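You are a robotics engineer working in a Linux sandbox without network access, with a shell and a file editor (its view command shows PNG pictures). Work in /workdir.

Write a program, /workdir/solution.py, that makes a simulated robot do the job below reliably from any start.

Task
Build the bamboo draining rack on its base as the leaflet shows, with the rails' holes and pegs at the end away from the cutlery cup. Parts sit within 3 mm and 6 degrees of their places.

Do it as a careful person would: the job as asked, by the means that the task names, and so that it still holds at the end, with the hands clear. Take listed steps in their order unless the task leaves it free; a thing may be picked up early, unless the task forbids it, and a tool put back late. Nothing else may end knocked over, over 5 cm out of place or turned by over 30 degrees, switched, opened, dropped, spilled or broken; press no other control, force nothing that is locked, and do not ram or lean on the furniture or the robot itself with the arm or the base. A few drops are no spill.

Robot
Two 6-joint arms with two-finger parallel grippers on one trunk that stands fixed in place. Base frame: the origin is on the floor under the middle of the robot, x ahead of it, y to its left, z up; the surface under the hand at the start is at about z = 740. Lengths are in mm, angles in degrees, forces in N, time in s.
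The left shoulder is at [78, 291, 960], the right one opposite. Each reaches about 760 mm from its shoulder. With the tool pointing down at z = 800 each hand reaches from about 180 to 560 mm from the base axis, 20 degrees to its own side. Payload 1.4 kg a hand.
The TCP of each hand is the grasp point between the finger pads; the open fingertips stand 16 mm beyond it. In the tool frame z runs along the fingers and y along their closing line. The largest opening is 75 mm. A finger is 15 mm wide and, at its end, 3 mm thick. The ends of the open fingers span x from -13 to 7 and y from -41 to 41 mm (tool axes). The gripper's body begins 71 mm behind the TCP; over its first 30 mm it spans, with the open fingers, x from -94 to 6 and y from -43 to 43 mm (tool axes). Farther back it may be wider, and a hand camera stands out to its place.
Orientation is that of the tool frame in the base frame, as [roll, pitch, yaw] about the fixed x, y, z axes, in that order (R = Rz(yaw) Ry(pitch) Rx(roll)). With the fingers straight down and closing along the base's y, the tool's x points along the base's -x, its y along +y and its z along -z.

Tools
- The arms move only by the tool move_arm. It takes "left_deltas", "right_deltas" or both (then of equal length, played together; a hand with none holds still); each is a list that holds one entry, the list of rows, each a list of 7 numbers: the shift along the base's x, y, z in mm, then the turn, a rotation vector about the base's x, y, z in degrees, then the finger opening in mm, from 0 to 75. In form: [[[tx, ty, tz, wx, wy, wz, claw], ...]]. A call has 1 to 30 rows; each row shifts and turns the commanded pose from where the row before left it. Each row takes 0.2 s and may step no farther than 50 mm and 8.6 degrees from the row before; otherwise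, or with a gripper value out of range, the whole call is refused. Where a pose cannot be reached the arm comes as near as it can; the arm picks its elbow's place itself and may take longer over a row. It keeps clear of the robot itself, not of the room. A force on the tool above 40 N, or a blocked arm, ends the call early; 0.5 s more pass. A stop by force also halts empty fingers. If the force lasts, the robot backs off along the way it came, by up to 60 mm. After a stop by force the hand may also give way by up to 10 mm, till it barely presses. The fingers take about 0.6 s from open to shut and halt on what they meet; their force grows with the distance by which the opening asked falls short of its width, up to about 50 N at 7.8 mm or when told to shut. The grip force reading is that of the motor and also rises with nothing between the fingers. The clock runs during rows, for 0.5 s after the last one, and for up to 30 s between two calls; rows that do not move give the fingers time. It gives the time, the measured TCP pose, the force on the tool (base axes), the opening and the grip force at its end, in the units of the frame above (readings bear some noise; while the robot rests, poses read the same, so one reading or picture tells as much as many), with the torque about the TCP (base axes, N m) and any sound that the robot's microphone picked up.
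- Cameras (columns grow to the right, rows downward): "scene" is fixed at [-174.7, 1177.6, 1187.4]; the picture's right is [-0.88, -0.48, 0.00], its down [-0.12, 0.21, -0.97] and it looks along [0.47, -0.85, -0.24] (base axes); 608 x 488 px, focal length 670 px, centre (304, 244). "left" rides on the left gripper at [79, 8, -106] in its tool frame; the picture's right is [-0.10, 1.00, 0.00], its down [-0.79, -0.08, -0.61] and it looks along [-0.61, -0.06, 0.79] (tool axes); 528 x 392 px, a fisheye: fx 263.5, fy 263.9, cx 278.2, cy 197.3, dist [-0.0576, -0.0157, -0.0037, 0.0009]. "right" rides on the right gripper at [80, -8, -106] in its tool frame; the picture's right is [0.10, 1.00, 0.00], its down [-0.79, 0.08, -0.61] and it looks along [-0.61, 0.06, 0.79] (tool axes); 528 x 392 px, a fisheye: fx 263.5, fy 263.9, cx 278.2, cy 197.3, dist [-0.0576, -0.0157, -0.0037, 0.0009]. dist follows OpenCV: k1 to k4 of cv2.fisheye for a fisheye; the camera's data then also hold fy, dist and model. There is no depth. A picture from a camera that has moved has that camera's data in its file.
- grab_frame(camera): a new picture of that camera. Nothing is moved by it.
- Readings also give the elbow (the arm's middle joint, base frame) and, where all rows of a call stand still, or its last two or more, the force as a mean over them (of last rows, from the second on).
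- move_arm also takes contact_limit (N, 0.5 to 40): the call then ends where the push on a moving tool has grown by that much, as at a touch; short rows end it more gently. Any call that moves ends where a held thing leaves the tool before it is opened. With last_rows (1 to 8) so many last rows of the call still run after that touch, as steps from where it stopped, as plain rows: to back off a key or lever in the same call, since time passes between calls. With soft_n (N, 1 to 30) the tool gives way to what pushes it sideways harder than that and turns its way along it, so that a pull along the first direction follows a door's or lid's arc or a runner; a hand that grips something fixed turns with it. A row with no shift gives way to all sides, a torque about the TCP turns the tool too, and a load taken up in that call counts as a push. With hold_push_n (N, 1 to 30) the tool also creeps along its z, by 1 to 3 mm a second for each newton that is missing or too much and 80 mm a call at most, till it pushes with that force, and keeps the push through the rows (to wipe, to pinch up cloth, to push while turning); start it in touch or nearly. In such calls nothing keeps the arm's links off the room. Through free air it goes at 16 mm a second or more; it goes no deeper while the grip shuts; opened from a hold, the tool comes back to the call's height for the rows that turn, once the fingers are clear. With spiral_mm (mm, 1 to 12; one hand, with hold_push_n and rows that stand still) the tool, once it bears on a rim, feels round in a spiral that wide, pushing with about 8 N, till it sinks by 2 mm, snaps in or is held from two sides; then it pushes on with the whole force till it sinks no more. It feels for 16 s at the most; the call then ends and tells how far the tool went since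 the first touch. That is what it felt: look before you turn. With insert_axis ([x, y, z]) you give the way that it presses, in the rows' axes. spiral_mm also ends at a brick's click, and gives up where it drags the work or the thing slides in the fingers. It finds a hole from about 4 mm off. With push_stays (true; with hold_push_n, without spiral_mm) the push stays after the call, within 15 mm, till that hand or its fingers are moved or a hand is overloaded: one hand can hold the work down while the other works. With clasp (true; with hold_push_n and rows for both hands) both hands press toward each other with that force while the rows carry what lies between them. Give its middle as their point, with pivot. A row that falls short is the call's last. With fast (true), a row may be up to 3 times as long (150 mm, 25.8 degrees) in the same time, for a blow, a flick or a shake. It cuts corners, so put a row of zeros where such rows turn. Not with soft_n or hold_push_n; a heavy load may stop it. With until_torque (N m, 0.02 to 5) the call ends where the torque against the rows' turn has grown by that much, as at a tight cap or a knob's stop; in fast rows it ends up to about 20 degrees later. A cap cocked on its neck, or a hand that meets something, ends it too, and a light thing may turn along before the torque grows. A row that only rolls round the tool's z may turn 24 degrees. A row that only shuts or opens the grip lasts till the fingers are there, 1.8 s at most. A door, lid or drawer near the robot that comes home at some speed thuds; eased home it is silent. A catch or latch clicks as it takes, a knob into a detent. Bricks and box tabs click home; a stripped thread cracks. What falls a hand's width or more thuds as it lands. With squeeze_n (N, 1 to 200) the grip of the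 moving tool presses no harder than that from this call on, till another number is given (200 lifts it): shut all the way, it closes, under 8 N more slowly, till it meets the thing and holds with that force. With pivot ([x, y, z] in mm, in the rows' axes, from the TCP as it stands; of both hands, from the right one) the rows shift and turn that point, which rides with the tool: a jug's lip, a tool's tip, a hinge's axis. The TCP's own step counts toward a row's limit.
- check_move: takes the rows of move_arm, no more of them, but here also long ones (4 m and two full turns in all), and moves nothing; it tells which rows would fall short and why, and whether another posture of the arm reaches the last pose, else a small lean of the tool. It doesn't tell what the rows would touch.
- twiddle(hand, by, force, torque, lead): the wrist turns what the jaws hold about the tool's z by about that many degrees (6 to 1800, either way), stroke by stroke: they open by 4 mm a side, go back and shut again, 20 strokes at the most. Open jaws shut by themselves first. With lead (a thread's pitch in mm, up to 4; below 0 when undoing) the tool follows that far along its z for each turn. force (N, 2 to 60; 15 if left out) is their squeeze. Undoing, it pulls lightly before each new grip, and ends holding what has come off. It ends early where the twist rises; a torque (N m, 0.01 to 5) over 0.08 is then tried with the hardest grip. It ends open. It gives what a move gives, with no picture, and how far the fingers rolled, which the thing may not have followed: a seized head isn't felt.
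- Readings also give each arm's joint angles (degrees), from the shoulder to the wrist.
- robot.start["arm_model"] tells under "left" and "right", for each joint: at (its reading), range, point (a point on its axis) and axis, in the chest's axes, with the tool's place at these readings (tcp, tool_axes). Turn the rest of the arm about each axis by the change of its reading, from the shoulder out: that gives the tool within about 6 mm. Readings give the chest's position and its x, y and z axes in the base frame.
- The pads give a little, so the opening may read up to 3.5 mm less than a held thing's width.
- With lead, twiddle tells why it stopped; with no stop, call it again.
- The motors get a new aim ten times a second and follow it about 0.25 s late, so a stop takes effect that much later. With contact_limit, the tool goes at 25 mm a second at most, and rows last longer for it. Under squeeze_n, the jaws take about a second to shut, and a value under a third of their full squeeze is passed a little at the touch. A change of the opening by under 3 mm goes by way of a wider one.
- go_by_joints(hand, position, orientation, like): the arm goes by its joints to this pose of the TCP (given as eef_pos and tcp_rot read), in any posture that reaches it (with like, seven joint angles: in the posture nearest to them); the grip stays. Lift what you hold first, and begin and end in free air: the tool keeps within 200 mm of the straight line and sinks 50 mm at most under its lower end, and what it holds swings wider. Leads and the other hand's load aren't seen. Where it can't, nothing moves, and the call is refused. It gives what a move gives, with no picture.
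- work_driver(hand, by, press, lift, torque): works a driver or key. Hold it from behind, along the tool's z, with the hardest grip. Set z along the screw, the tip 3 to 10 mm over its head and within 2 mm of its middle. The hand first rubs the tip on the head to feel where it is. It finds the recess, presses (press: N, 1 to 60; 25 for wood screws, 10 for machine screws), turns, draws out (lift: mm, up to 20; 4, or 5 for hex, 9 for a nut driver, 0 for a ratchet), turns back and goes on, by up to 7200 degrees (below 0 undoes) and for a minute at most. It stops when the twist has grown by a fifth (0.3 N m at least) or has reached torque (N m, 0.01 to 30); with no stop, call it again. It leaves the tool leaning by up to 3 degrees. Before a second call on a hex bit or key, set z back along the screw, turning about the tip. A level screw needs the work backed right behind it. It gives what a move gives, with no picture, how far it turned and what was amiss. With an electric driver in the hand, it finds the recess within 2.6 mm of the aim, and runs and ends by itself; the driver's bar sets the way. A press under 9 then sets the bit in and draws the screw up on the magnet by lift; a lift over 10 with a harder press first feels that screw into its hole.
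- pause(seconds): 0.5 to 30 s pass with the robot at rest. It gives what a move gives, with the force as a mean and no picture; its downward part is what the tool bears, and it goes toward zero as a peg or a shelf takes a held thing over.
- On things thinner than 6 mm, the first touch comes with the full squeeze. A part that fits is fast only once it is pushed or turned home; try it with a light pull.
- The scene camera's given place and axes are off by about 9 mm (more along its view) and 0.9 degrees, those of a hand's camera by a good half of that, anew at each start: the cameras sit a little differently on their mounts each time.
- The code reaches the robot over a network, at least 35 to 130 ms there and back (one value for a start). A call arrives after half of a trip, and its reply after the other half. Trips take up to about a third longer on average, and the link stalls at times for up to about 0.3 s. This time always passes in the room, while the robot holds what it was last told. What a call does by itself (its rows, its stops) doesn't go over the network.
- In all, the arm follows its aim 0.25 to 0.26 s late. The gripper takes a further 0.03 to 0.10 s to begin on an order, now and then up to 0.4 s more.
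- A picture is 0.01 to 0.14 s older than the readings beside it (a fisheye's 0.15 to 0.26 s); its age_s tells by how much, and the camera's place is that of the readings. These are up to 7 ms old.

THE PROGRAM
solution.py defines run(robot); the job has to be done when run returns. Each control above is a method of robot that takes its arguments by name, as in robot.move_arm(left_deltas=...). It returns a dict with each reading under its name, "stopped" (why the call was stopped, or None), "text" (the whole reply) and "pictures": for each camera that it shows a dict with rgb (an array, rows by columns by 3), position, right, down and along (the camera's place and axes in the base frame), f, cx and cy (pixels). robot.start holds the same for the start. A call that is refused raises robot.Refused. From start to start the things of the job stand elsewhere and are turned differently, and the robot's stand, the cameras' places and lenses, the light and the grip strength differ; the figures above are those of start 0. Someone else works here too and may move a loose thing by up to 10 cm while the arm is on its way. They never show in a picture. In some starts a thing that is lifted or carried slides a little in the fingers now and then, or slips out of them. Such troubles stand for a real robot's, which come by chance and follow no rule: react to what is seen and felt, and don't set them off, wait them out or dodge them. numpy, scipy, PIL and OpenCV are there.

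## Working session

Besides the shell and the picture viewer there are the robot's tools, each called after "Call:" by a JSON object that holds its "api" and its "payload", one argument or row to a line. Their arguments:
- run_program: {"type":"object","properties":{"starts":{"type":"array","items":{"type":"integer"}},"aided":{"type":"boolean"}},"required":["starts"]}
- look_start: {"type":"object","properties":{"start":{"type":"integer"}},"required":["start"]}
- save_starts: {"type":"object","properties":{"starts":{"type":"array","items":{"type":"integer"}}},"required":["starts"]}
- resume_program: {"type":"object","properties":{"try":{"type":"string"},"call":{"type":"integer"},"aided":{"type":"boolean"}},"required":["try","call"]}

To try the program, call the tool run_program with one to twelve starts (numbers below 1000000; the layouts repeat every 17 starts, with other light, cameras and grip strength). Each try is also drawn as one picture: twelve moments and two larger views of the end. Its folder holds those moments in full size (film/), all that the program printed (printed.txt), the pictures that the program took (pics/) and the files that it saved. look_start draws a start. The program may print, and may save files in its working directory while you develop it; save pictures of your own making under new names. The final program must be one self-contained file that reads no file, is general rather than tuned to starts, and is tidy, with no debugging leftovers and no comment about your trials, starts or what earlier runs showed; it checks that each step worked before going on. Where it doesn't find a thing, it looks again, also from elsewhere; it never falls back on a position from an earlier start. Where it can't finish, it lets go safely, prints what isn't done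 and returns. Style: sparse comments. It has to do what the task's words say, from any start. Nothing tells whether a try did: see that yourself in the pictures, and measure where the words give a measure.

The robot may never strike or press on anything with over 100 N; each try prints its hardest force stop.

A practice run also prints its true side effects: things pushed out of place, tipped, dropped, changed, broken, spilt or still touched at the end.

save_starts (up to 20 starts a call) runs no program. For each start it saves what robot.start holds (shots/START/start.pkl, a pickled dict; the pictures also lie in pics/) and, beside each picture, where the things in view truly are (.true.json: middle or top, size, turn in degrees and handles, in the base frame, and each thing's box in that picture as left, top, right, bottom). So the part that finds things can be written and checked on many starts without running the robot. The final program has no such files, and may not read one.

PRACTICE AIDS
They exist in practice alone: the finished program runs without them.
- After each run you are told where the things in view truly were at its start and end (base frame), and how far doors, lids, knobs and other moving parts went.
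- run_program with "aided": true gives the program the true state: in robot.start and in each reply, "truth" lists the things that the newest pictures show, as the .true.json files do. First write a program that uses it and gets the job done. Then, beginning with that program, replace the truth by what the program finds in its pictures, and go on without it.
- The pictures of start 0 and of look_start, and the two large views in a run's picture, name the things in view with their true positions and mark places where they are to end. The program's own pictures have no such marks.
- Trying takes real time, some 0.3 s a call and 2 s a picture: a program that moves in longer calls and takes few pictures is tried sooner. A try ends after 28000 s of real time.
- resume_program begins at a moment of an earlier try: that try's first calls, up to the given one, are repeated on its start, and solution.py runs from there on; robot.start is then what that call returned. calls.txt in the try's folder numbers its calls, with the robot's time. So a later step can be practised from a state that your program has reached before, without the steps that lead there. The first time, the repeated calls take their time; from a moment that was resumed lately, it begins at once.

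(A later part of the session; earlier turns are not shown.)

```bash
cd /workdir && cat m/50_arm.py m/60_grasp.py
```

```text
# ---------------------------------------------------------------- the arms

# What an arm's readings leave out, as typical values and their spreads.
ERRORS = {
    "stand": ((0, 0, 0, 0, 0, 0), (20, 20, 5, 0.7, 0.7, 3)),
    "mount": ((0, 0, 0, 0, 0, 0), (5, 5, 5, 0.35, 0.35, 0.35)),
    "zero": ((0, 0, 0, 0, 0, 0), (0.1, 1.5, 1.5, 2, 2, 2)),
    "sag": ((0, 0, 0, 0.7, 0, 0), (0.01, 0.2, 0.2, 0.7, 0.7, 0.01)),
    "play": ((-0.17, -0.07, -0.01, -0.08, -0.07, -0.04), (0.1, 0.05, 0.05, 0.1, 0.1, 0.1)),
    "scale": ((0, 0, 0, 0, 0, 0), (0.5, 0.5, 0.5, 0.7, 0.7, 0.7)),
    "local": ((0, 0, 0, 0, 0, 0), (0.05, 0.05, 0.05, 0.1, 0.1, 0.1)),
}
TYPICAL, UNSURE = (np.array([v[i] for v in ERRORS.values()], float).ravel() for i in range(2))
MOUNT, LOCAL = slice(6, 12), slice(36, 42)
Q_MIDDLE = np.array([0.0, 40.0, 80.0, 60.0, 90.0, 0.0])


class Trouble(Exception):
    pass


def loads(hand, q):
    """The torque of the arm's weight on each joint."""
    T, points, axes = chain(hand, q)
    centres = np.vstack([(points[1:4] + points[2:5]) / 2, points[4], apply(T, (-44, 0, -90))])
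    arms = centres[:, None] - points
    carried = np.tri(5, 6, 1) * np.array([1.3, 1.0, 0.45, 0.4, 0.7])[:, None]
    return 9.81e-3 * (carried * (arms[..., 0] * axes[:, 1] - arms[..., 1] * axes[:, 0])).sum(0)


def reading(reply, hand):
    return pose(reply[hand + "_eef_pos"], Rotation.from_euler("xyz", reply[hand + "_tcp_rot"], True).as_matrix())


def stride(A, B):
    """The step from A to B, as a share of the longest row."""
    d = offset(B, A)
    return max(np.linalg.norm(d[:3]) / 48.0, np.linalg.norm(d[3:]) / 8.3)


class Arm:
    """One arm. Its pictures teach it where its hand truly is."""

    def __init__(self, robot, hand):
        self.robot, self.hand = robot, hand
        pic = robot.start["pictures"].get(hand) or robot.grab_frame(camera=hand)["pictures"][hand]
        self.lens, self.white = Lens(pic), whiteness(pic["rgb"])
        self.aim = reading(robot.start, hand)
        axes = Rotation.from_matrix(np.c_[pic["right"], pic["down"], pic["along"]]).as_matrix()
        self.given_mount = inv(self.aim) @ pose(pic["position"], axes)
        self.shoulder, self.frame, self.placed = pose((60, 300 * SIDE[hand], 960)), np.eye(4), False
        self.errors, self.doubt = TYPICAL.copy(), np.diag(UNSURE ** 2)
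        self.q, self.lean = ik(hand, self.aim), np.zeros(6)
        self.width = robot.start[hand + "_gripper_width"]
        self.claw = min(self.width, OPEN)
        self.held, self.grip, self.grasp, self.stopped = None, None, None, False

    def stand(self, errors=None):
        return self.frame @ nudged(self.shoulder, (self.errors if errors is None else errors)[:6]) @ inv(self.shoulder)

    def mount(self, errors=None):
        return nudged(self.given_mount, (self.errors if errors is None else errors)[MOUNT])

    def skew(self, q, lean, errors=None):
        """True joint angles less their readings."""
        zero, sag, play, scale, local = (self.errors if errors is None else errors)[12:].reshape(5, 6)
        return zero + sag * loads(self.hand, q) + play * lean + scale * np.radians(q - Q_MIDDLE) + local

    def joints(self, errors=None):
        return self.q + self.skew(self.q, self.lean, errors)

    def tcp(self, errors=None):
        return self.stand(errors) @ fk(self.hand, self.joints(errors))

    def camera(self, errors=None):
        return self.tcp(errors) @ self.mount(errors)

    def solve(self, T):
        return ik(self.hand, inv(self.stand()) @ T)

    def slack(self, q):
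        return slack(None if q is None else q - self.errors[12:18])

    def bodies(self, q, width):
        stand = self.stand()
        T, points, axes = chain(self.hand, q)
        links = [Body("link", shape, stand @ pose(p, np.c_[np.cross(axes[1], z), axes[1], z]))
                 for shape, p, z in zip(LINKS, points[1:], unit(np.diff(points[1:5], axis=0)))]
        return gripper(stand @ T, width) + links

    def picture(self):
        rgb = self.robot.grab_frame(camera=self.hand)["pictures"][self.hand]["rgb"]
        return View(rgb, self.lens, self.camera(), self.white)

    def find_mount(self, view):
        """Learn the camera's place from the fingers in its picture."""
        fingers, camera = gripper(np.eye(4), self.width)[:2], view.T
        view.T = self.given_mount
        m = view.outline(fingers, fingers)
        inward = m["across"] * np.where(m["paint"][1] > 0, 0.012, -0.012)[:, None]
        light = np.minimum(tones(view.rgb)[..., 0], -0.7)
        shifts = np.array(list(itertools.product(np.arange(-16, 17, 2.0), repeat=3)))
        outer, inner = (sample(light, view.pixels(m["P"] + s * inward - shifts[:, None])) for s in (-1, 1))
        view.T = shifted(view.T, shifts[(np.clip(outer - inner, -0.3, 0.3) @ m["weight"]).argmax()])
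        view.doubt = np.diag(UNSURE[MOUNT] ** 2)
        found, expected = agreement(align([view], [view], fingers, fingers, 6))
        if found > 0.5 * expected:
            self.errors[MOUNT] = offset(view.T, self.given_mount)
            self.doubt[MOUNT, MOUNT] = view.doubt + spread(0.3, 0.1, 0.3, 0, 0, 0)
        view.T = camera
        return found / expected

    def learn(self, view, loose, wanted, bodies):
        """Place the view by what it shows, and correct the arm's errors and the loose body by that."""
        camera, before = self.camera(), (loose.T, loose.doubt)
        J = np.array([offset(self.camera(self.errors + d), camera) for d in 0.01 * np.eye(len(TYPICAL))]).T / 0.01
        doubt = J @ self.doubt @ J.T + spread(0.15, 0.15, 0.15, 0.03, 0.03, 0.03)
        blur = np.sqrt(np.diag(doubt + loose.doubt) @ (1, 1, 1, 20, 20, 20))
        best = camera, doubt, *before
        for reach in (6, 16, 36):
            if view.fit < GOOD_FIT or blur > reach / 3:
                view.T, view.doubt, loose.T, loose.doubt = camera, doubt, *before
                found, expected = agreement(align([view, loose], [view], wanted, bodies, reach))
                jump = offset(view.T, camera)
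                fit = (found - 0.2 * jump @ np.linalg.solve(doubt, jump)) / expected
                if fit > max(view.fit + 0.02, FAIR_FIT):
                    view.fit, best = fit, (view.T, view.doubt, loose.T, loose.doubt)
        view.T, view.doubt, loose.T, loose.doubt = best
        gain = self.doubt @ J.T @ np.linalg.inv(doubt)
        self.errors += gain @ offset(view.T, camera)
        self.doubt -= gain @ (doubt - view.doubt) @ gain.T
        self.placed |= view.fit > 0

    def play(self, path, claw=None, rest=0, **options):
        """Go through these true joint angles, aiming past each by the joints' stiction."""
        self.claw = self.claw if claw is None else float(claw)
        aims, before, way = [self.aim], self.joints(), np.zeros(6)
        for q in path:
            way = np.clip((q - before) / 0.04, -1, 1)
            aim = fk(self.hand, q - self.skew(q - self.errors[12:18], way) + way * STICTION)
            last, n = aims[-1], int(stride(aims[-1], aim)) + 1
            aims += [nudged(last, offset(aim, last) * (k + 1) / n) for k in range(n)]
            before = q
        aims += [aims[-1]] * rest
        rows = [[*map(float, offset(b, a).round(5)), self.claw] for a, b in zip(aims, aims[1:])]
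        for k in range(0, len(rows), 30):
            reply = self.robot.move_arm(**{self.hand + "_deltas": [rows[k:k + 30]]}, **options)
            if reply["stopped"]:
                break
        self.aim, self.stopped = (reading(reply, self.hand), True) if reply["stopped"] else (aims[-1], self.stopped)
        self.read(reply)
        if self.held and self.claw == 0 and not self.holds():
            raise Trouble("the %s slipped out of the %s hand" % (self.held.kind, self.hand))
        if reply["stopped"]:
            raise Trouble("the %s arm was stopped: %s" % (self.hand, reply["stopped"]))

    def holds(self):
        return max(self.grasp.width - 6, 0.25) < self.width < self.grasp.width + 6

    def read(self, reply):
        q = ik(self.hand, reading(reply, self.hand))
        q = np.delete(reply[self.hand + "_joint angles"], 2) if q is None else q
        keep = np.exp(-np.linalg.norm(q - self.q) / 25.0 - 0.02)
        self.errors[LOCAL] *= keep
        self.doubt[LOCAL] *= keep
        self.doubt[:, LOCAL] *= keep
        self.doubt[LOCAL, LOCAL] += (1 - keep ** 2) * np.diag(UNSURE[LOCAL] ** 2)
        aimed = ik(self.hand, self.aim)
        self.lean = np.zeros(6) if aimed is None else np.tanh(2.5 * (aimed - q) / STICTION)
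        self.q, self.width = q, reply[self.hand + "_gripper_width"]

    def follow(self, path, speed=0.8, claw=None, rest=1):
        """Run along a path of joint angles, starting and ending gently."""
        path = np.array(path)
        poses = [fk(self.hand, q) for q in path]
        steps = np.maximum(list(map(stride, poses, poses[1:])), np.abs(np.diff(path, axis=0)).max(1) / 9)
        way = np.r_[0, np.cumsum(steps + 1e-9)]
        n = int(way[-1] / speed) + 3
        pace = np.minimum(np.minimum(np.arange(n) + 1.0, n - np.arange(n) - 0.5), 2.2)
        marks = np.cumsum(pace) / pace.sum() * way[-1]
        self.play(np.array([np.interp(marks, way, joint) for joint in path.T]).T, claw, rest)

    def line(self, *poses):
        """Joint angles along straight lines from here through these poses."""
        poses = [self.tcp(), *poses]
        path = [self.solve(nudged(A, offset(B, A) * t)) for A, B in zip(poses, poses[1:])
                for t in np.linspace(0, 1, 3 + int(4 * stride(A, B)))[1:]]
        return [self.joints()] + [q for q in path if q is not None]

    def trim(self, q, share=0.3):
        """Put a share of what the hand is off q down to a drift of its aim; after a stop, all of it."""
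        left = offset(fk(self.hand, self.joints()), fk(self.hand, q))
        self.aim = nudged(self.aim, left if self.stopped else share * np.clip(left, -4, 4))
        self.stopped = False

    def reach(self, *poses, close=np.inf, speed=0.2):
        """Go through these poses in free air, and then to the last one again while the hand isn't close to it."""
        for _ in range(4):
            path, poses = self.line(*poses), poses[-1:]
            self.follow(path, speed)
            self.trim(path[-1])
            if self.miss(poses[-1]) < close:
                break

    def miss(self, T):
        return np.linalg.norm(offset(T, self.tcp()))


# ---------------------------------------------------------------- places and grasps

class Place:
    """Where a part belongs in the base's frame, how far it goes in, and into what."""

    def __init__(self, name, kind, T, depth, on="base"):
        self.name, self.kind, self.T, self.depth, self.on = name, kind, T, depth, on


RAILS = (("far", 42), ("near", -42))
PLACES = [
    *(Place(side + " end piece", "end piece", pose((0, 125 * SIDE[side], FLOOR + 22.5)), 12) for side in HANDS),
    *(Place(side + " rail", "rail", pose((x, 0, FLOOR + 41), rz(-90)), 20, "end piece") for side, x in RAILS),
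    *(Place("%s peg %d" % (side, k + 1), "peg", pose((x, 90 - 45 * k, FLOOR + 81.5)), 18, side + " rail")
      for side, x in RAILS for k in range(3)),
    Place("cup", "cup", pose((0, -68, FLOOR + 42.5), rz(90)), 10),
    Place("divider", "divider", pose((0, -68, FLOOR + 54.8)), 83, "cup"),
]
TOLERANCE = np.array([2.8, 2.8, 2.8, 5, 5, 5])
TWINS = {kind: [pose(R=rz(a)) for a in range(0, 360, {"rail": 360, "peg": 15}.get(kind, 180))] for kind in SHAPES}

# The turn that takes y to the closing line, the width, the points held, how far the fingertips pass them, a cost.
PINCHES = {
    "end piece": [(rx(0), 12, [(x, 0, z) for x in (0, -20, 20) for z in (10, 3, -5)], (8,), 0),
                  (rx(90), 45, [(x, 0, 0) for x in (0, -20, 20, -61, 61)], (3.5,), 3),
                  (rz(90), 62.4, [(0, 0, z) for z in (17, 20, 24, 28)], (0, 3.5), 4),
                  (rz(90), 17.2, [(x, 0, z) for x in (-61.4, 61.4) for z in (17, 24, 28)], (0, 3.5), 6)],
    "rail": [(rz(a), 20, [(x, 0, 0) for x in (0, -22, 22, -45, 45, -68, 68)], (8,), 0) for a in (0, 180)]
    + [(rx(a), 32, [(x, 0, 0) for x in (-22, 22, 45, -68, 68)], (7,), 3) for a in (90, -90)],
    "peg": [(rx(0), 12, [(0, 0, 27), (0, 0, -27)], (9,), 0),
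            (rx(0), 12, [(0, 0, z) for z in (0, 27, -27)], (0, 4), 4)],
    "cup": [(rx(0), 52, [(x, 0, z) for x in (0, -18, 18) for z in (29, 0, -25)], (8,), 0),
            (rz(90), 2.3, [(-33.9, 0, 32), (33.9, 0, 32)], (8,), 4)],
    "divider": [(rx(0), 3, [(0, 0, z) for z in (42, 0, -30)], (7,), 0),
                (rz(90), 45, [(0, 0, z) for z in (0, -25, 25)], (1,), 4)],
}
PAD = np.array([(x, 0, 16 - a) for a in np.arange(1, 30) for x in np.arange(5.5, -6.1 - 0.884 * a, -1)])


class Grasp:
    """A pose of the tool in a part's frame."""

    def __init__(self, T, width, cost=0.0, leeway=2.0):
        self.T, self.width, self.cost, self.leeway = T, width, cost, leeway
        self.opening = min(width + 20, OPEN)


def grasps(kind):
    part, found = Body(kind, SHAPES[kind], np.eye(4)), []
    for turn, width, points, depths, cost in PINCHES[kind]:
        for point, beyond, tilt in itertools.product(points, depths, range(-180, 180, 10)):
            T = pose(point, turn @ ry(180 - tilt)) @ pose((0, 0, beyond - 16))
            area = (part.shape.distance(apply(T, PAD + (0, width / 2 - 0.8, 0))) < 0).sum()
            if area >= 22 and gap(gripper(T, width + 8), [part], 2) > 1.2:
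                found.append(Grasp(T, width, cost + 0.05 * np.linalg.norm(point) + 150 / area, min(1 + area / 150, 2.5)))
    return sorted(found, key=lambda grasp: grasp.cost)


def heights(shape, T, seat):
    """How far the corners of a part at T are above their places."""
    corners = box(*np.c_[shape.lo, shape.hi].ravel())
    return (apply(T, corners) - apply(seat, corners))[:, 2]


def upward(T):
    """The steepest way along the fingers' pads."""
    return unit((0, 0, 1) - T[2, 1] * T[:3, 1])


def hover(T, part):
    """The pose above T in which the fingers are clear of the part."""
    top = apply(part.T, part.shape.points)[:, 2].max()
    return shifted(T, upward(T) * np.clip(top + 32 - T[2, 3], 30, 70))


def strain(arm, q):
    """The cost of a posture that is near the joints' limits or stretched out."""
    room = arm.slack(q)
    if room < 3:
        return np.inf
    return 0.4 * max(0, 12 - room) + 0.2 * max(0, 50 - q[2]) + ((q[4] - 90) / 50) ** 2 + (q[5] / 120) ** 2
```

```bash
cd /workdir && cat m/70_cell.py
```

```text
# ---------------------------------------------------------------- moving about and looking

LOOKOUTS = {"left": ((-40, 40), (-40, 230), (-20, 400)),
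            "right": ((-40, -60), (-80, -240), (-70, -430), (100, -440), (140, -300))}
PLAY = np.array([1.8, 1.8, 0, 0, 0, 0.6])
EVERYWHERE = np.array([-215, 300, -600, 600])


class Cell:
    """Both arms and what they know of the table."""

    def __init__(self, robot):
        self.arms = [Arm(robot, hand) for hand in HANDS]
        self.fixtures = [Body(kind, shape, np.eye(4)) for kind, shape in FIXTURES.items()]
        self.base, self.parts, self.lost, self.busy = self.fixtures[0], [], [], None
        self.base.doubt = spread(3, 3, 0.01, 0.01, 0.01, 1)

    def other(self, arm):
        return self.arms[arm is self.arms[0]]

    def obstacles(self, arm, *but):
        return [b for b in self.fixtures + self.parts if b not in but] + [Body("stand", STAND, arm.stand())]

    def clearance(self, arm, q, obstacles, enough):
        *hand, upper, fore, wrist = arm.bodies(q, max(arm.width, arm.claw))
        if arm.held:
            hand.append(Body("load", arm.held.shape, hand[2].T @ arm.grip))
        return gap(hand + [fore, wrist], obstacles, gap([upper], hand[2:], enough))

    def route(self, arm, goal):
        """A path of joint angles to the goal that keeps off everything known."""
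        other, start = self.other(arm), arm.joints()
        obstacles = self.obstacles(arm, arm.held) + other.bodies(other.joints(), other.width)
        ends = np.array([self.clearance(arm, q, obstacles, 25) for q in (start, goal)])

        def lifted(q, z, inward):
            T = fk(arm.hand, q)
            T[:2, 3] += inward * (arm.shoulder[:2, 3] - T[:2, 3])
            return ik(arm.hand, raised(T, max(0, z - T[2, 3])))

        best = -np.inf, None
        for z, inward in [(0, 0)] + list(itertools.product(range(860, 1080, 35), (0, 0.12, 0.25, -0.15))):
            corners = [start, lifted(start, z, inward), lifted(goal, z, inward), goal]
            corners = [start] + [q for q in corners[1:3] if arm.slack(q) > 1] + [goal]
            path = np.vstack([start] + [np.linspace(a, b, 2 + int(np.abs((b - a) * (1, 1, 1, 0.6, 0.6, 0.4)).max() / 2))[1:]
                                        for a, b in zip(corners, corners[1:])])
            way = np.r_[0, np.cumsum(np.abs(np.diff(path, axis=0)).max(1))]
            wanted = np.minimum(18, np.minimum(ends[0] + way, ends[1] + way[-1] - way) - 2)
            spare = 0
            for k in np.random.default_rng(0).permutation(len(path)):
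                spare = min(spare, self.clearance(arm, path[k], obstacles, 20) - wanted[k])
                if spare <= max(best[0], -8):
                    break
            else:
                best = spare, path
                if spare == 0:
                    break
        return best[1]

    def travel(self, arm, T, claw=None):
        goal = arm.solve(T)
        path = None if arm.slack(goal) < 0 else self.route(arm, goal)
        if path is None:
            raise Trouble("no free way for the %s arm" % arm.hand)
        arm.follow(path, 0.6 if arm.held else 0.85, claw)
        arm.trim(goal, 0.15)

    def park(self, arm):
        s = SIDE[arm.hand]
        T = arm.stand() @ tool((290, 390 * s, 985), 20 * s)
        if stride(arm.tcp(), T) > 1:
            self.travel(arm, T)

    def snap(self, arm):
        view, other = arm.picture(), self.other(arm)
        view.free = view.without(gripper(arm.tcp(), arm.width)[:3] + other.bodies(other.joints(), other.width))
        return view

    def look(self, arm):
        """Take a picture, and correct the arm and the base with all on it by it."""
        before = self.base.T
        self.base.doubt = self.base.doubt + spread(0.15, 0.15, 0, 0, 0, 0.04)
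        self.carry()
        for _ in range(2):
            view = self.snap(arm)
            view.balance()
            arm.learn(view, self.base, self.fixtures, self.fixtures + self.parts)
            if view.fit:
                break
        for part in self.parts:
            if part.place:
                part.T = self.base.T @ inv(before) @ part.T
        self.carry()
        return view

    def carry(self):
        for arm in self.arms:
            if arm.held:
                arm.held.T = arm.tcp() @ arm.grip

    def find_grip(self, arm, views):
        """Measure how the part sits in the fingers; a slide shows well only in a second view."""
        part, tcp, fits = arm.held, views[0].T @ inv(arm.mount()), []
        J = block_diag(tcp[:3, :3], tcp[:3, :3])
        J[:3, 3:] = tcp[:3, :3] @ np.radians(np.cross(np.eye(3), arm.grip[:3, 3])).T
        for drop, size, reach in ((0, 1, 5), (0, 4, 10), (7, 4, 10), (4, 8, 24)):
            part.T = shifted(tcp @ arm.grip, -drop * upward(tcp))
            part.doubt = J @ spread(size, 0.3, size, 0.5, size, 0.5) @ J.T
            matches = align([part], views, [part], self.fixtures + self.parts, reach, 0.05)
            fit = sum(found / (expected + 10) for found, expected in (agreement([m]) for m in matches))
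            fits.append((fit - 0.03 * np.sqrt(size), part.T))
        part.T = max(fits, key=lambda fit: fit[0])[1]
        arm.grip = inv(tcp) @ part.T

    def confirm(self, part, views, size):
        """Fit the part again, up to some times size from where it was. Is it there?"""
        before = part.T
        if part.place:
            seat = self.base.T @ part.place.T
            part.T = nudged(seat, np.clip(offset(part.T, seat), -PLAY, PLAY))
            part.doubt = spread(*(0.5 * size * PLAY + 0.05))
        else:
            settle(part, size)
        if merit(part, views, self.fixtures + self.parts, 3 + 3 * size, 0.33) > 0:
            return True
        part.T = before
        return False

    def vantage(self, arm, point, distance, heading, slant, obstacles):
        """A free pose from which the camera has the point well in view, or None."""
        for yaw, tilt, more in sorted(itertools.product((0, -20, 20, -45, 45, -80, 80), range(-20, 61, 10), (0, 60)),
                                      key=lambda a: abs(a[0]) + abs(a[1] - slant) + a[2] / 2):
            back = (distance + more) * np.array([0.31, 0, -0.95]) + (-80, 0, 106)
            T = tool(point, heading + yaw, tilt) @ pose(back)
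            q = arm.solve(T)
            if arm.slack(q) > 4 and self.clearance(arm, q, obstacles, 30) >= 30:
                return T
        return None

    def post_watch(self, arm):
        """Set the other hand to look at this one's part from the side. Which arms see it then?"""
        other, tcp = self.other(arm), arm.tcp()
        across = tcp[:2, 1] * np.sign(tcp[:2, 1] @ (1, SIDE[arm.hand]))
        postures = [q for q in (arm.solve(raised(tcp, z)) for z in (-60, 0, 40)) if q is not None]
        obstacles = self.obstacles(other) + [body for q in postures for body in arm.bodies(q, OPEN)]
        T = self.vantage(other, (tcp @ arm.grip)[:3, 3], 280, bearing(across), 30, obstacles)
        if T is None or self.route(other, other.solve(T)) is None:
            return [arm]
        self.travel(other, T, 0)
        return [arm, other]

    def find_rack(self):
        """Find the base in both cameras and calibrate the arms on it."""
        for arm in self.arms:
            arm.find_mount(arm.picture())
        score, T = find_board([self.snap(arm) for arm in self.arms])
        for arm in self.arms:
            arm.frame = inv(T)

    def use(self, arm):
        self.busy = arm
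        self.park(self.other(arm))

    def visit(self, arm, spots, distance=310):
        """Views of these spots, each given by x, y and a turn of the camera."""
        views = []
        for x, y, turn in spots:
            heading = 0.6 * bearing((x, y) - (arm.stand() @ arm.shoulder)[:2, 3]) + turn
            T = self.vantage(arm, (x, y, FLOOR), distance, heading, -8, self.obstacles(arm, arm.held))
            if T is not None:
                self.use(arm)
                self.travel(arm, T, 0)
                if not arm.placed:
                    view = self.snap(arm)
                    view.T = inv(arm.frame) @ view.T
                    arm.frame = inv(find_board([view])[1])
                views.append(self.look(arm))
        return [view for view in views if view.fit]

    def survey(self):
        return [view for arm in self.arms for view in self.visit(arm, [(*spot, 0) for spot in LOOKOUTS[arm.hand]])]

    def inspect(self, x, y):
        """Views of one spot from several sides."""
        arms = sorted(self.arms, key=lambda arm: arm is not self.busy)
        return [view for arm in arms for view in self.visit(arm, [(x, y, -40), (x, y, 40)], 290)]

    def missing(self, kind):
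        return sum(place.kind == kind for place in PLACES) - sum(part.kind == kind for part in self.parts)

    def open_places(self):
        return [place for place in PLACES if not any(part.place is place for part in self.parts)]

    def lose(self, part):
        self.parts.remove(part)
        self.lost.append(part)

    def examine(self, place, views):
        """Take up the part that is at this place, if there is one, as fitted if it sits home."""
        seat = self.seat(place)
        part = Body(place.kind, SHAPES[place.kind], seat, spread(0.8, 0.8, 3, 1.5, 1.5, 0.5))
        if merit(part, nearest_views(views, seat), self.fixtures + self.parts + [part], 12, 0.35) <= 0:
            return False
        self.parts.append(part)
        if np.abs(heights(part.shape, part.T, seat)).max() < 4.5 and np.abs(offset(part.T, seat) / TOLERANCE).max() < 1:
            part.place = place
            if place.kind not in HOLDERS:
                self.confirm(part, nearest_views(views, seat), 1)
        return part.place is place

    def take_stock(self, views, area=EVERYWHERE):
        """Check the parts that these views show, and seek in them all whose place isn't known."""
        safe = [arm.held for arm in self.arms] + [under for part in self.parts if part.place
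                                                  for under in self.supports(part.place)]
        for part in [part for part in self.parts if part not in safe]:
            copy = Body(part.kind, part.shape, part.T, spread(1, 1, 0.5, 1, 1, 1))
            rest = [body for body in self.fixtures + self.parts if body is not part]
            gone = merit(copy, nearest_views(views, part.T), rest + [copy], 5, 0.25) <= 0 and copy.shown > 25
            if gone or not part.place and any(np.linalg.norm(offset(part.T, self.seat(place))[:3]) < 8
                                              for place in self.open_places() if place.kind == part.kind):
                self.lose(part)
        for place in self.open_places():
            near = [part for part in self.parts if part.kind == place.kind
                    and np.linalg.norm(offset(part.T, self.seat(place))[:3]) < 25]
            if self.missing(place.kind) and not near and (place.on == "base" or self.supports(place)):
                self.examine(place, views)
        for kind in ("peg", "divider", "rail", "end piece", "cup"):
            for T in HOLDERS.get(kind, ()):
                part = Body(kind, SHAPES[kind], T, spread(1, 1, 0.3, 1, 1, 1))
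                if (self.missing(kind) and gap([part], [p for p in self.parts if p.kind == kind], 5) == 5
                        and merit(part, nearest_views(views, T), self.fixtures + self.parts + [part], 6, 0.3) > 0):
                    self.parts.append(part)
            hints = [part.T for part in self.lost[-4:] if part.kind == kind]
            while self.missing(kind) and (part := seek(kind, views, self.fixtures + self.parts, hints, area)):
                self.parts.append(part)

    def seat(self, place):
        """The pose for this place, as the base and the parts under it stand."""
        under = [part.T @ inv(part.place.T) @ place.T for part in self.supports(place)]
        if len(under) < 2:
            return under[0] if under else self.base.T @ place.T
        ends = [apply(part.T, (place.T[0, 3], 0, 18.5)) for part in self.supports(place)]
        along = ends[0] - ends[1]
        return pose(np.mean(ends, 0), rz(bearing(along * np.sign(along @ under[0][:3, 0]))))

    def supports(self, place):
        return [part for part in self.parts if part.place and place.on in (part.kind, part.place.name)]
```

```bash
cd /workdir && cat m/75_plan.py m/80_work.py
```

```text
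# ---------------------------------------------------------------- planning

BACK = pose((0, 0, -45))
MEETING_COST, HOPELESS = 13.0, 1000.0
MEETING_SPOTS = [(x, y, z) for x, y in ((330, 0), (420, -60), (420, 60)) for z in (870, 950)]
ATTITUDES = [R for R in Rotation.random(700, random_state=1).as_matrix() if R[2, 2] < 0.2 and R[0, 2] > -0.4]


class Hold:
    """An arm with a grasp on a part that is at T."""

    def __init__(self, arm, grasp, part, T, cost):
        self.arm, self.grasp, self.part, self.T, self.cost = arm, grasp, part, T, cost


def cheapest(holds):
    return min(filter(None, holds), key=lambda hold: hold.cost, default=None)


class Planner(Cell):
    def __init__(self, robot):
        super().__init__(robot)
        self.grasps = {kind: grasps(kind) for kind in SHAPES}

    def hold(self, arm, grasp, part, rise, *but):
        """The best way to have this grasp on the part and to raise it, or None."""
        ground = [b for b in self.fixtures if b.kind in ("table", "board") or b is self.base and not part.place]
        obstacles, choices, best = self.obstacles(arm, part, *but, *ground), [], None
        for twin in TWINS[part.kind]:
            at = part.T @ twin @ grasp.T
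            if at[2, 2] < -0.2 and abs(at[2, 1]) < 0.8 and strain(arm, arm.solve(at)) < np.inf:
                qs = [arm.solve(T) for T in (at, hover(at, part), raised(at, rise))]
                choices.append((max(strain(arm, q) for q in qs) + 4 + 4 * at[2, 2] + grasp.cost / 2, twin, qs))
        for cost, twin, qs in sorted(choices, key=lambda c: c[0]):
            if cost >= (best.cost if best else np.inf):
                break
            low, high = (arm.bodies(q, grasp.opening) for q in qs[:2])
            fingers = low[:2] + gripper(low[2].T, grasp.width)[:2]
            room = gap(fingers + high[:2], obstacles, gap(low[2:4] + low[5:] + high[2:4], obstacles + ground, 17) - 5)
            if room > (3 if part.place else 1.5) and gap(fingers, ground, 1) > 0.8:
                best = cheapest([best, Hold(arm, grasp, part, part.T @ twin, cost + 36 / room - 3)])
        return best

    def put(self, arm, grasp, place, *but):
        seated = Body(place.kind, SHAPES[place.kind], self.seat(place))
        seated.place = place
        return self.hold(arm, grasp, seated, place.depth + 20, *but)

    def meeting(self, giver, taker):
        """Holds of both arms on the part in the air, or None."""
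        part, best = giver.part, (np.inf, None)
        for twin in TWINS[part.kind][::6 if part.kind == "peg" else 1]:
            tools = [giver.grasp.T, twin @ taker.grasp.T]
            hands = [gripper(T, h.grasp.opening) + gripper(T, h.grasp.width)[:2] + gripper(T @ BACK, h.grasp.opening)
                     for T, h in zip(tools, (giver, taker))]
            if gap(hands[0], hands[1], 9) < 8:
                continue
            choices = []
            for spot, R in itertools.product(MEETING_SPOTS, ATTITUDES):
                T = giver.arm.stand() @ pose(spot, R) @ inv(tools[0])
                qs = [taker.arm.solve(T @ tools[1])]
                if strain(taker.arm, qs[0]) < 3:
                    qs += [taker.arm.solve(T @ tools[1] @ BACK)] + [giver.arm.solve(T @ tools[0] @ B) for B in (np.eye(4), BACK)]
                    arms = [taker.arm] * 2 + [giver.arm] * 2
                    choices.append((max(map(strain, arms, qs)) + 0.02 * (spot[2] - 860), T, list(zip(arms, qs))))
            for cost, T, postures in sorted(choices, key=lambda c: c[0])[:60]:
                if cost >= best[0]:
                    break
                bodies = [arm.bodies(q, OPEN) for arm, q in postures]
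                if (gap([Body("load", part.shape, T)], self.obstacles(giver.arm, part), 25) >= 25
                        and all(self.clearance(arm, q, self.obstacles(arm, part), 25) >= 25 for arm, q in postures)
                        and gap(bodies[0][2:] + bodies[1][2:], bodies[2][2:], 25) >= 25):
                    best = cost, [Hold(h.arm, h.grasp, part, U, cost) for h, U in ((giver, T), (taker, T @ twin))]
        return best[1]

    def plan(self, parts, place):
        """The cost, the place, and the holds that take one of the parts there, through any meetings."""
        picks, puts, best = [], [], (HOPELESS, None)
        for grasp, arm in itertools.product(self.grasps[place.kind], self.arms):
            if grasp.cost >= best[0]:
                break
            put = self.put(arm, grasp, place, *parts)
            pick = cheapest(self.hold(arm, grasp, part, 35) for part in parts if put or best[0] > MEETING_COST)
            picks, puts = picks + [pick] * bool(pick), puts + [put] * bool(put)
            cost = pick.cost + put.cost + 2 * (arm is not self.busy) if pick and put else np.inf
            if cost < best[0]:
                best = cost, [pick, put]
        pairs = sorted(itertools.product(picks, puts), key=lambda pair: pair[0].cost + pair[1].cost)
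        relays = [[pick, put] for pick, put in pairs if pick.arm is not put.arm][:2000]
        relays += [[pick, Hold(self.other(put.arm), grasp, pick.part, None, grasp.cost), put]
                   for pick, put in pairs[:6] if pick.arm is put.arm for grasp in self.grasps[place.kind][::7]]
        for relay in relays:
            cost, holds = sum(hold.cost for hold in relay) + MEETING_COST * (len(relay) - 1), []
            for giver, taker in zip(relay, relay[1:]):
                both = cost < best[0] and self.meeting(giver, taker)
                cost, holds = (cost, holds + both) if both else (np.inf, holds)
            if cost < best[0]:
                best = cost, [relay[0], *holds, relay[-1]]
        return best[0], place, best[1]

    def choose(self, parts, places):
        """The plan to carry out next; two parts are shared between two places at the least cost."""
        if len(parts) == len(places) == 2:
            ways = [[self.plan([part], place) for part, place in zip(order, places)] for order in (parts, parts[::-1])]
            plans = min(ways, key=lambda way: way[0][0] + way[1][0])
        else:
            plans = [self.plan(parts, place) for place in places]
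        return min(plans, key=lambda plan: plan[0])


# ---------------------------------------------------------------- picking and fitting

SPOTS = plane(-4, 4, -4, 4, 0, 0.25)


def bell(P, width):
    return np.exp(-0.5 * (P * P).sum(-1) / width ** 2)


class Builder(Planner):
    def pick(self, hold):
        arm, part, grasp = hold.arm, hold.part, hold.grasp
        part.T = hold.T
        self.use(arm)
        self.travel(arm, hover(part.T @ grasp.T, part), grasp.opening)
        if not self.confirm(part, [self.look(arm)], 3):
            self.lose(part)
            raise Trouble("the %s isn't where it was" % part.kind)
        above = shifted(hover(part.T @ grasp.T, part), -8 * upward(part.T @ grasp.T))
        arm.reach(above, part.T @ grasp.T)
        self.confirm(part, [self.look(arm)], 1)
        if arm.miss(part.T @ grasp.T) > grasp.leeway:
            arm.reach(part.T @ grasp.T, close=grasp.leeway)
        self.seize(hold)
        arm.reach(raised(arm.tcp(), 35))

    def seize(self, hold):
        arm, part, grasp = hold.arm, hold.part, hold.grasp
        slip = offset(inv(arm.tcp()) @ part.T @ grasp.T, np.eye(4)) * (1, 0, 1, 0, 1, 0)
        arm.grasp, arm.grip = grasp, nudged(np.eye(4), slip) @ inv(grasp.T)
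        arm.play([], 0, 2)
        if not arm.holds():
            arm.play([], grasp.opening, 2)
            raise Trouble("the %s hand missed the %s" % (arm.hand, part.kind))
        arm.held = part

    def release(self, arm):
        part, arm.held = arm.held, None
        part.T = arm.tcp() @ arm.grip
        arm.play([arm.joints()] * 2)
        arm.play([], arm.grasp.opening, 2)

    def hand_over(self, giver, taker):
        part, arm = giver.part, taker.arm
        self.travel(giver.arm, giver.T @ inv(giver.arm.grip))
        self.look(giver.arm)
        twin = inv(giver.T) @ taker.T
        part.T, giver.arm.grip = part.T @ twin, giver.arm.grip @ twin
        self.travel(arm, part.T @ taker.grasp.T @ BACK, taker.grasp.opening)
        for size, back in ((3, -30), (1.5, 0)):
            if not self.confirm(part, [self.look(arm)], size) and back:
                raise Trouble("the %s wasn't seen in the other hand" % part.kind)
            arm.reach(part.T @ taker.grasp.T @ pose((0, 0, back)), part.T @ taker.grasp.T)
        self.seize(taker)
        self.release(giver.arm)
        giver.arm.follow(giver.arm.line(giver.arm.tcp() @ BACK), 0.25)
        self.use(arm)

    def insert(self, hold, place):
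        """Lower the part into its place; where it lands on a rim, lift it and try the next likeliest spot."""
        arm, part, level = hold.arm, hold.arm.held, place.depth
        twin = min(TWINS[part.kind], key=lambda T: np.linalg.norm(offset(self.seat(place) @ T, hold.T)))
        arm.grip, foot = arm.grip @ inv(twin), (0, 0, part.shape.lo[2])
        odds = bell(SPOTS, 1.2)

        def at(z, aside=np.zeros(3)):
            return raised(shifted(self.seat(place), aside), z) @ inv(arm.grip)

        def left():
            return heights(part.shape, arm.tcp() @ arm.grip, self.seat(place))

        def lift(z, aside):
            arm.reach(raised(arm.tcp(), max(0, z - left().mean())), at(z, aside), speed=0.15)

        def sight():
            views = [self.look(each) for each in watchers]
            self.find_grip(arm, views)
            for under in self.supports(place):
                self.confirm(under, views, 1)

        self.travel(arm, at(level + 20))
        watchers = self.post_watch(arm)
        sight()
        for attempt in range(14):
            aside = SPOTS.reshape(-1, 3)[ndimage.gaussian_filter(odds, 2).argmax()]
            lift(level + 6, aside)
            if attempt % 3 == 2:
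                sight()
            arm.follow(arm.line(at(level + 4, aside), at(level - 8, aside)), 0.05)
            landed = (apply(arm.tcp() @ arm.grip, foot) - apply(self.seat(place), foot)) * (1, 1, 0)
            if left().max() < level - 2.5:
                arm.follow(arm.line(at(-8, landed / 2)), 0.08 + level / 500)
            else:
                arm.trim(arm.solve(shifted(arm.tcp(), aside - landed)))
                odds = odds * (1 - 0.85 * bell(SPOTS - landed, 0.7))
            self.base.doubt = self.base.doubt + spread(0.7, 0.7, 0, 0, 0, 0.2)
            if np.abs(left()).max() < (3.5 if place.depth < 50 else 5):
                break
            level = min(left().max(), place.depth) if left().max() > 0 else place.depth
        else:
            lift(place.depth + 15, aside)
            raise Trouble("the %s doesn't go in" % place.name)
        self.release(arm)
        arm.follow(arm.line(hover(arm.tcp(), part)), 0.25)
        views = [self.look(each) for each in watchers]
        self.lose(part)
        if not self.examine(place, views):
            raise Trouble("the %s wasn't seen to sit home" % place.name)

    def set_down(self, arm):
        """Put the held part on a free spot of the board."""
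        part, grasp = arm.held, Grasp(inv(arm.grip), arm.grasp.width)
        others, holds = [b for b in self.obstacles(arm, part) if b.kind not in ("table", "board")], []
        for x, y, rest, flip, yaw in itertools.product((-128, -60, 10), range(-300, 301, 75), RESTS[part.kind],
                                                       FLIPS[:2], range(0, 360, 45)):
            R = rz(yaw) @ rest @ flip
            half = np.abs(R) @ part.shape.half
            there = Body(part.kind, part.shape, pose((x, y, BOARD + half[2]), R))
            if x - half[0] > -170 and abs(y) + half[1] < 370 and gap([there], others, 20) == 20:
                holds.append(self.hold(arm, grasp, there, 35, part))
        hold = cheapest(holds)
        if not hold:
            raise Trouble("there is no room to put the %s down" % part.kind)
        self.use(arm)
        self.travel(arm, raised(hold.T @ grasp.T, 30))
        arm.follow(arm.line(raised(hold.T @ grasp.T, -3)), 0.1)
        self.release(arm)
        arm.follow(arm.line(hover(arm.tcp(), part)), 0.25)

    def step(self):
        """Fit one more part."""
        first, *later = self.open_places()
        places = [first] + [place for place in later if place.kind == first.kind != "peg"]
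        for arm in (arm for arm in self.arms if arm.held):
            for place in (place for place in places if place.kind == arm.held.kind):
                put = self.put(arm, Grasp(inv(arm.grip), arm.grasp.width), place, arm.held)
                if put:
                    self.use(arm)
                    return self.insert(put, place)
            self.set_down(arm)
        parts = [part for part in self.parts if part.kind == first.kind and not part.place]
        _, place, holds = self.choose(parts, places)
        if not holds:
            raise Trouble("no %s %s" % (first.kind, "can be grasped" if parts else "was found"))
        self.pick(holds[0])
        for giver, taker in zip(holds[1::2], holds[2::2]):
            self.hand_over(giver, taker)
        return self.insert(holds[-1], place)

    def withdraw(self):
        for arm in self.arms:
            if arm.held and not arm.holds():
                part, arm.held = arm.held, None
                if part is not self.other(arm).held:
                    part.T = arm.tcp() @ arm.grip
                    self.lose(part)
        for arm in self.arms:
            if arm.tcp()[2, 3] < 900:
                arm.reach(raised(arm.tcp(), 30))

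    def recover(self):
        """Look about where the trouble was, and everywhere if a part stays missing."""
        x, y = self.busy.tcp()[:2, 3]
        self.withdraw()
        self.base.doubt = self.base.doubt + spread(3, 3, 0, 0, 0, 1)
        views = self.inspect(x, y)
        self.take_stock(views)
        if any(map(self.missing, SHAPES)):
            self.take_stock(views + self.survey())

    def build(self):
        self.find_rack()
        for attempt in range(14):
            try:
                self.recover() if attempt else self.take_stock(self.survey())
                while self.open_places():
                    self.step()
                    if not self.open_places():
                        self.take_stock(self.visit(self.busy, [(0, -30, -30), (0, 30, 30)], 330))
                return
            except Trouble as trouble:
                print(trouble)

    def leave(self):
        for arm in self.arms:
            if arm.held:
                self.set_down(arm)
        for arm in self.arms:
            self.park(arm)
```

```bash
cd /workdir && cat dev/hooks.py dev/full.py dev/lib.py dev/ed.py vw.py vm.py tr.py mv.py; ls runs | tail -12; ls runs/013_start39
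```

```text
import os as _os, pickle as _pickle, time as _time
np.set_printoptions(precision=2, suppress=True, linewidth=190)
cv2.setNumThreads(1)
LOG = []
class Spy:
    def __init__(self, robot):
        self.robot, self.start, self.Refused = robot, robot.start, robot.Refused
        self.last = robot.start; self.n = 0; self.truth = robot.start.get("truth")
    def __getattr__(self, name):
        def call(**k):
            r = getattr(self.robot, name)(**k)
            self.n += 1
            if name != "grab_frame": self.last = r
            else: self.truth = r.get("truth")
            if r.get("stopped"): print("STOP", self.n, r["stopped"])
            e = {a: b for a, b in r.items() if a != "pictures"}
            if name == "grab_frame":
                p = dict(r["pictures"][k["camera"]]); p["rgb"] = cv2.imencode(".png", p["rgb"])[1]; e["pic"] = p
            LOG.append((name, k, e))
            return r
        return call
def dump(robot):
    st = dict(robot.start); st["pictures"] = {h: dict(p) for h, p in st.get("pictures", {}).items()}
    _pickle.dump((st, LOG), open("log.pkl", "wb"))
    print("cpu %.0f s, sim %.0f s, calls %d" % (_time.process_time(), robot.last["time"], robot.n))
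_look = Cell.look
def _spylook(self, arm):
    v = _look(self, arm)
    LOG[-1][2].update(T=v.T, hand=arm.hand, white=arm.white, fit=v.fit, gfit=getattr(v, "grip_fit", None), tcp=arm.tcp(), width=arm.width,
                      bodies=[(b.kind, b.T, b is arm.held) for b in self.fixtures + self.parts])
    if v.fit < .3: print("weak view", len(LOG), round(v.fit, 2))
    return v
Cell.look = _spylook
_play = Arm.play
def _spyplay(self, path, *a, **k):
    t0 = self.tcp()
    r = _play(self, path, *a, **k)
    if len(path): LOG[-1][2].update(hand=self.hand, t0=t0, want=self.stand() @ fk(self.hand, path[-1]), got=self.tcp())
    return r
Arm.play = _spyplay
def save(cell, robot):
    arms = [{k: v for k, v in a.__dict__.items() if k not in ("robot", "held", "lens", "grasp")} for a in cell.arms]
    parts = [(p.kind, p.T, p.doubt, p.place and p.place.name) for p in cell.parts]
    _pickle.dump((arms, parts, cell.base.T, cell.base.doubt), open("state%d.pkl" % robot.n, "wb"))
def restore(cell, path):
    arms, parts, cell.base.T, cell.base.doubt = _pickle.load(open(path, "rb"))
    for a, d in zip(cell.arms, arms): a.__dict__.update(d)
    for kind, T, doubt, name in parts:
        cell.parts.append(Body(kind, SHAPES[kind], T, doubt)); cell.parts[-1].place = next((p for p in PLACES if p.name == name), None)
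_step = Builder.step
def _spystep(self, *a):
    robot = self.arms[0].robot; save(self, robot); note("\n@%d %.0fs" % (robot.n, robot.last["time"]))
    return _step(self, *a)
Builder.step = _spystep
NOTES = open("notes.txt", "w")
def note(*a):
    print(*[x.round(1) if isinstance(x, np.ndarray) else round(float(x), 2) if isinstance(x, (float, np.floating)) else x for x in a], end=" ", file=NOTES, flush=True)
def _wrap(cls, name, after=None, before=None):
    f = getattr(cls, name)
    def g(self, *a, **k):
        if before: before(self, *a)
        r = f(self, *a, **k)
        if after: after(self, r, *a)
        return r
    setattr(cls, name, g)
def _desc(h):
    T = h.T @ h.grasp.T; return '%s t%d y%d' % (h.arm.hand[0], np.degrees(np.arctan2(-T[2, 0], -T[2, 2])), np.degrees(np.arctan2(-T[0, 1], T[1, 1])))
_wrap(Planner, "choose", lambda s, r, *a: r[2] and note(r[1].name, r[2][0].grasp.width, ">".join(map(_desc, r[2]))))
_wrap(Cell, "examine", lambda s, r, pl, v: s.parts and s.parts[-1].kind == pl.kind and np.linalg.norm(offset(s.parts[-1].T, s.seat(pl))[:3]) < 25 and (note("ok%.1f" % s.parts[-1].fit[0]) if r else note("EX", s.parts[-1].fit[0], offset(s.parts[-1].T, s.seat(pl)))))
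_wrap(Cell, "take_stock", lambda s, r, *a: note("stock", len(a[0]), "missing", [k for k in SHAPES if s.missing(k)]))
_G = {}
def _g1(s, r, arm, views):
    d = offset(inv(_G[0] @ inv(arm.grip)), np.eye(4))
    for n, k, e in LOG[-len(views):]: e["bodies"] = [(b.kind, b.T, b is arm.held) for b in s.fixtures + s.parts]
    if np.abs(d).max() > 2 or len(views) < 2: note("GRIP%d" % len(views), len(LOG), d[[0, 2, 4]])
_wrap(Cell, "find_grip", _g1, lambda s, arm, view: _G.update({0: arm.grip}))
_follow = Arm.follow
def _spyfollow(self, path, speed=.8, *a, **k):
    _follow(self, path, speed, *a, **k)
    if speed == .05: e = LOG[-1][2]; note("*%.0f,%.0f" % tuple(offset(e["got"], e["want"])[:2]))
Arm.follow = _spyfollow
_tinit = Trouble.__init__
def _spytrouble(self, *a):
    _tinit(self, *a); note("\nTROUBLE", len(LOG), *a); _G["n"] = _G.get("n", 0) + 1
    if _G["n"] > MAXT: raise KeyError("enough")
MAXT = 4
Trouble.__init__ = _spytrouble
def run(robot):
    robot = Spy(robot)
    try:
        b = Builder(robot); b.build(); b.leave()
        note("\nOPEN:", [p.name for p in b.open_places()])
    except KeyError: pass
    except Exception:
        import traceback; note(traceback.format_exc()[-700:]); print("exception")
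    finally:
        dump(robot)
import os,glob,sys,pickle,time,json
os.environ['OPENBLAS_NUM_THREADS']='1'
sys.path.insert(0,'/workdir')
for f in sorted(glob.glob('/workdir/m/*.py')): exec(compile(open(f).read(),f,'exec'))
from util import *
cv2.setNumThreads(1)
np.set_printoptions(precision=2,suppress=True,linewidth=190)
def campose(p):
    R=np.c_[p['right'],p['down'],p['along']]; u,_,v=np.linalg.svd(R); return pose(p['position'],u@v)
def rd(r,h): return pose(r[h+'_eef_pos'],Rotation.from_euler('xyz',r[h+'_tcp_rot'],degrees=True).as_matrix())
KIND={'bamboo end piece':'end piece','drilled bamboo rail':'rail','brown peg':'peg','cutlery cup':'cup','cup divider':'divider'}
def truth0(s):
    d={}
    for f in glob.glob(f'/workdir/shots/{s%17}/pics/*.true.json'):
        j=json.load(open(f)); j=j if isinstance(j,list) else j.get('things',j)
        for t in j: d[(t['name'],tuple(t.get('centre',t.get('middle',[0]))))]=t
    return list(d.values())
def origin(s): return np.array([*[t for t in truth0(s) if t['name']=='rack base'][0]['centre'][:2],0.])
class Fake:
    Refused=ValueError
    def __init__(s,st): s.start=st; s.T={h:rd(st,h) for h in HANDS}; s.r=dict(st); s.q={h:ik(h,s.T[h]) for h in HANDS}
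    def move_arm(s,**k):
        for h in HANDS:
            for r in k.get(h+'_deltas',[[]])[0]:
                assert np.linalg.norm(r[:3])<50 and np.linalg.norm(r[3:6])<8.6
                s.T[h]=nudged(s.T[h],np.array(r[:6])); q=ik(h,s.T[h]); s.q[h]=np.clip(s.q[h],q-STICTION,q+STICTION); T=fk(h,s.q[h])
                s.r.update({h+'_eef_pos':T[:3,3],h+'_tcp_rot':Rotation.from_matrix(T[:3,:3]).as_euler('xyz',True),h+'_gripper_width':r[6],'stopped':None,'time':s.r['time']+.2})
        s.r['time']+=.6
        return dict(s.r)
    def grab_frame(s,camera): return s.start
def img(v): return np.clip(v.rgb[...,::-1]**(1/GAMMA)*210,0,255).astype(np.uint8)
def show(v,m,k=2):
    im=up(img(v),k).copy()
    P,r,g,w=pull(m,1)
    for u,a in zip((v.pixels(P)+.5)*k-.5,w): cv2.circle(im,(int(round(u[0]*16)),int(round(u[1]*16))),14,(0,255,0) if a>.5 else (0,0,255),-1,cv2.LINE_AA,4)
    return im
def load(run):
    st,L=pickle.load(open(glob.glob(f'/workdir/runs/{run}*/log.pkl' if '_' not in run else f'/workdir/runs/{run}/log.pkl')[0],'rb'))
    return st,L
def rgbof(e): return cv2.imdecode(e['pic']['rgb'],1)
_LENS=[]
def survey(s,run='008'):
    st,L=load(f'{run}_start{s}'); V=[]
    for n,k,e in L:
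        if 'T' in e:
            if not _LENS: _LENS.append(Lens(st['pictures']['left']))
            v=View(rgbof(e),Lens(st['pictures'][e['hand']]) if abs(e['pic']['f']-_LENS[0].f[0])>.01 else _LENS[0],e['T'],e['white']); v.free=e['free']; v.balance(); V.append(v)
    B=[]
    for t in truth0(s):
        if t['name'] in KIND:
            k=KIND[t['name']]; B.append(Body(k,SHAPES[k],pose((*(t['centre']-origin(s))[:2],np.mean(t['foot_top_z'])),rz(t['yaw'])@rx(90 if t['tilt']>80 else 0)))); B[-1].tilt=t['tilt']
    return V,B
FIX=[Body(k,s,np.eye(4)) for k,s in FIXTURES.items()]
def frame(st,e):
    """View and bodies of a logged look."""
    lens=Lens({**e['pic'],'rgb':rgbof(e)}); v=View(rgbof(e),lens,e['T'],e['white'])
    v.free=v.without(gripper(e['tcp'],e['width'])[:3]); v.balance()
    B=[Body(k,{**SHAPES,**FIXTURES}[k],T) for k,T,h in e['bodies']]
    return v,B+[FIX[5]]*all(b.kind!='leaflet' for b in B)
def sub(f,a,b):
    s=open(f).read(); assert a in s,(f,a); open(f,'w').write(s.replace(a,b))
def between(f,a,b,new):
    s=open(f).read(); i=s.index(a); j=s.index(b,i) if b else len(s); open(f,'w').write(s[:i]+new+s[j:])
# vw.py RUN [-k zoom] [-c crop] [-n] [-r raw] calls...   (call numbers of looks; negative = from the end)
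exec(open('dev/lib.py').read())
import argparse
ap=argparse.ArgumentParser(); ap.add_argument('run'); ap.add_argument('calls',nargs='*',type=int); ap.add_argument('-k',type=float,default=1); ap.add_argument('-c',type=int,default=0); ap.add_argument('-n',type=int,default=2); ap.add_argument('-r',action='store_true'); ap.add_argument('-y',type=int,default=215)
a=ap.parse_args(); st,L=load(a.run); looks=[i+1 for i,(n,k,e) in enumerate(L) if 'T' in e]
if not a.calls: print(' '.join('%d%s:%.2f%s'%(i,L[i-1][2]['hand'][0],L[i-1][2]['fit'],'/%.2f'%L[i-1][2]['gfit'] if L[i-1][2]['gfit'] else '') for i in looks)); sys.exit()
ims=[]
for c in a.calls:
    c=looks[c] if c<0 else min(i for i in looks if i>=c); e=L[c-1][2]; v,B=frame(st,e)
    im=up(img(v),a.k) if a.r else show(v,v.match(B,B,3),a.k)
    if a.c: im=im[max(0,int((a.y-a.c)*a.k)):int((a.y+a.c)*a.k),int((278-a.c)*a.k):int((278+a.c)*a.k)].copy()
    cv2.putText(im,str(c),(4,16),0,.6,(0,255,255),2); ims.append(im)
cv2.imwrite('v/a.png',sheet(ims,min(a.n,len(ims))))
# vm.py zoom cols run:call ...
exec(open('dev/lib.py').read())
k=float(sys.argv[1]); ims=[]; C={}
for a in sys.argv[3:]:
    r,c=a.split(':') if ':' in a else (r,a); raw=c.endswith('r'); c=int(c.rstrip('r'))
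    if r not in C: C={r:load(r.replace('_','_start'))}
    st,L=C[r]; c=min(i+1 for i,(n,kk,e) in enumerate(L) if 'T' in e and i+1>=c); v,B=frame(st,L[c-1][2])
    im=up(img(v),k).copy() if raw else show(v,v.match(B,B,3),k); cv2.putText(im,'%s:%d'%(r,c),(4,16),0,.6,(0,255,255),2); ims.append(im)
cv2.imwrite('v/a.png',sheet(ims,min(int(sys.argv[2]),len(ims))))
# tr.py RUN a b [step]: held part, estimate against truth
exec(open('dev/lib.py').read())
st,L=load(sys.argv[1]); o=origin(int(sys.argv[1].split('start')[1]))
I=[i for i in range(int(sys.argv[2]),min(len(L),int(sys.argv[3]))+1) if 'T' in L[i-1][2]]
f=lambda v,d=1:' '.join('%.*f'%(d,x) for x in v)
for i in I[::int((sys.argv+[1])[4])]:
    n,k,e=L[i-1]
    kind,T,h=min(e['bodies'][6:],key=lambda b:np.linalg.norm(b[1][:3,3]-e['tcp'][:3,3])-1000*b[2])
    ts=[t for t in e['truth'] or [] if KIND.get(t['name'])==kind]
    t=min(ts,key=lambda t:np.linalg.norm(t['centre']-o-T[:3,3])) if ts else None
    print(i,kind[:3],'H'*h,f(T[:3,3]),'up',f(np.degrees(T[:2,2])),'yaw %.1f'%np.degrees(np.arctan2(T[1,0],T[0,0])),'|',t and f(t['centre']-o,0)+' t%d y%d foot %d'%(t['tilt'],t['yaw'],t['foot_top_z'][0]),'%.2f %.2f'%(e['fit'],e['gfit'] or 0))
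exec(open('dev/lib.py').read())
st,L=load(sys.argv[1]); C={h:rd(st,h) for h in HANDS}; Q={h:ik(h,C[h]) for h in HANDS}
for i,(n,k,e) in enumerate(L[:int(sys.argv[3])]):
    if n!='move_arm': continue
    h='left' if 'left_deltas' in k else 'right'
    for r in k[h+'_deltas'][0]: C[h]=nudged(C[h],np.array(r[:6]))
    q=ik(h,rd(e,h))
    if i+1>=int(sys.argv[2]): print(i+1,h[0],len(k[h+'_deltas'][0]),*([offset(e['want'],e['t0'])[:3].round(),offset(e['got'],e['want'])[:3].round(1)] if 'want' in e else []),*([(ik(h,C[h])-q)[1:4],(q-Q[h])[1:4]] if len(sys.argv)>4 else []),e[h+'_gripper_width'],e['stopped'] or '')
    Q[h]=q
    if e['stopped']: C[h]=rd(e,h)
011_start0
011_start12
011_start3
011_start9
012_start0
012_start12
012_start3
012_start9
013_start0
013_start29
013_start39
013_start42
calls.txt
film
film.png
log.pkl
notes.txt
pics
printed.txt
solution.py
state129.pkl
state161.pkl
state190.pkl
state220.pkl
state239.pkl
state24.pkl
state259.pkl
state278.pkl
state297.pkl
state319.pkl
state338.pkl
state359.pkl
state384.pkl
state410.pkl
state43.pkl
state65.pkl
state90.pkl
```

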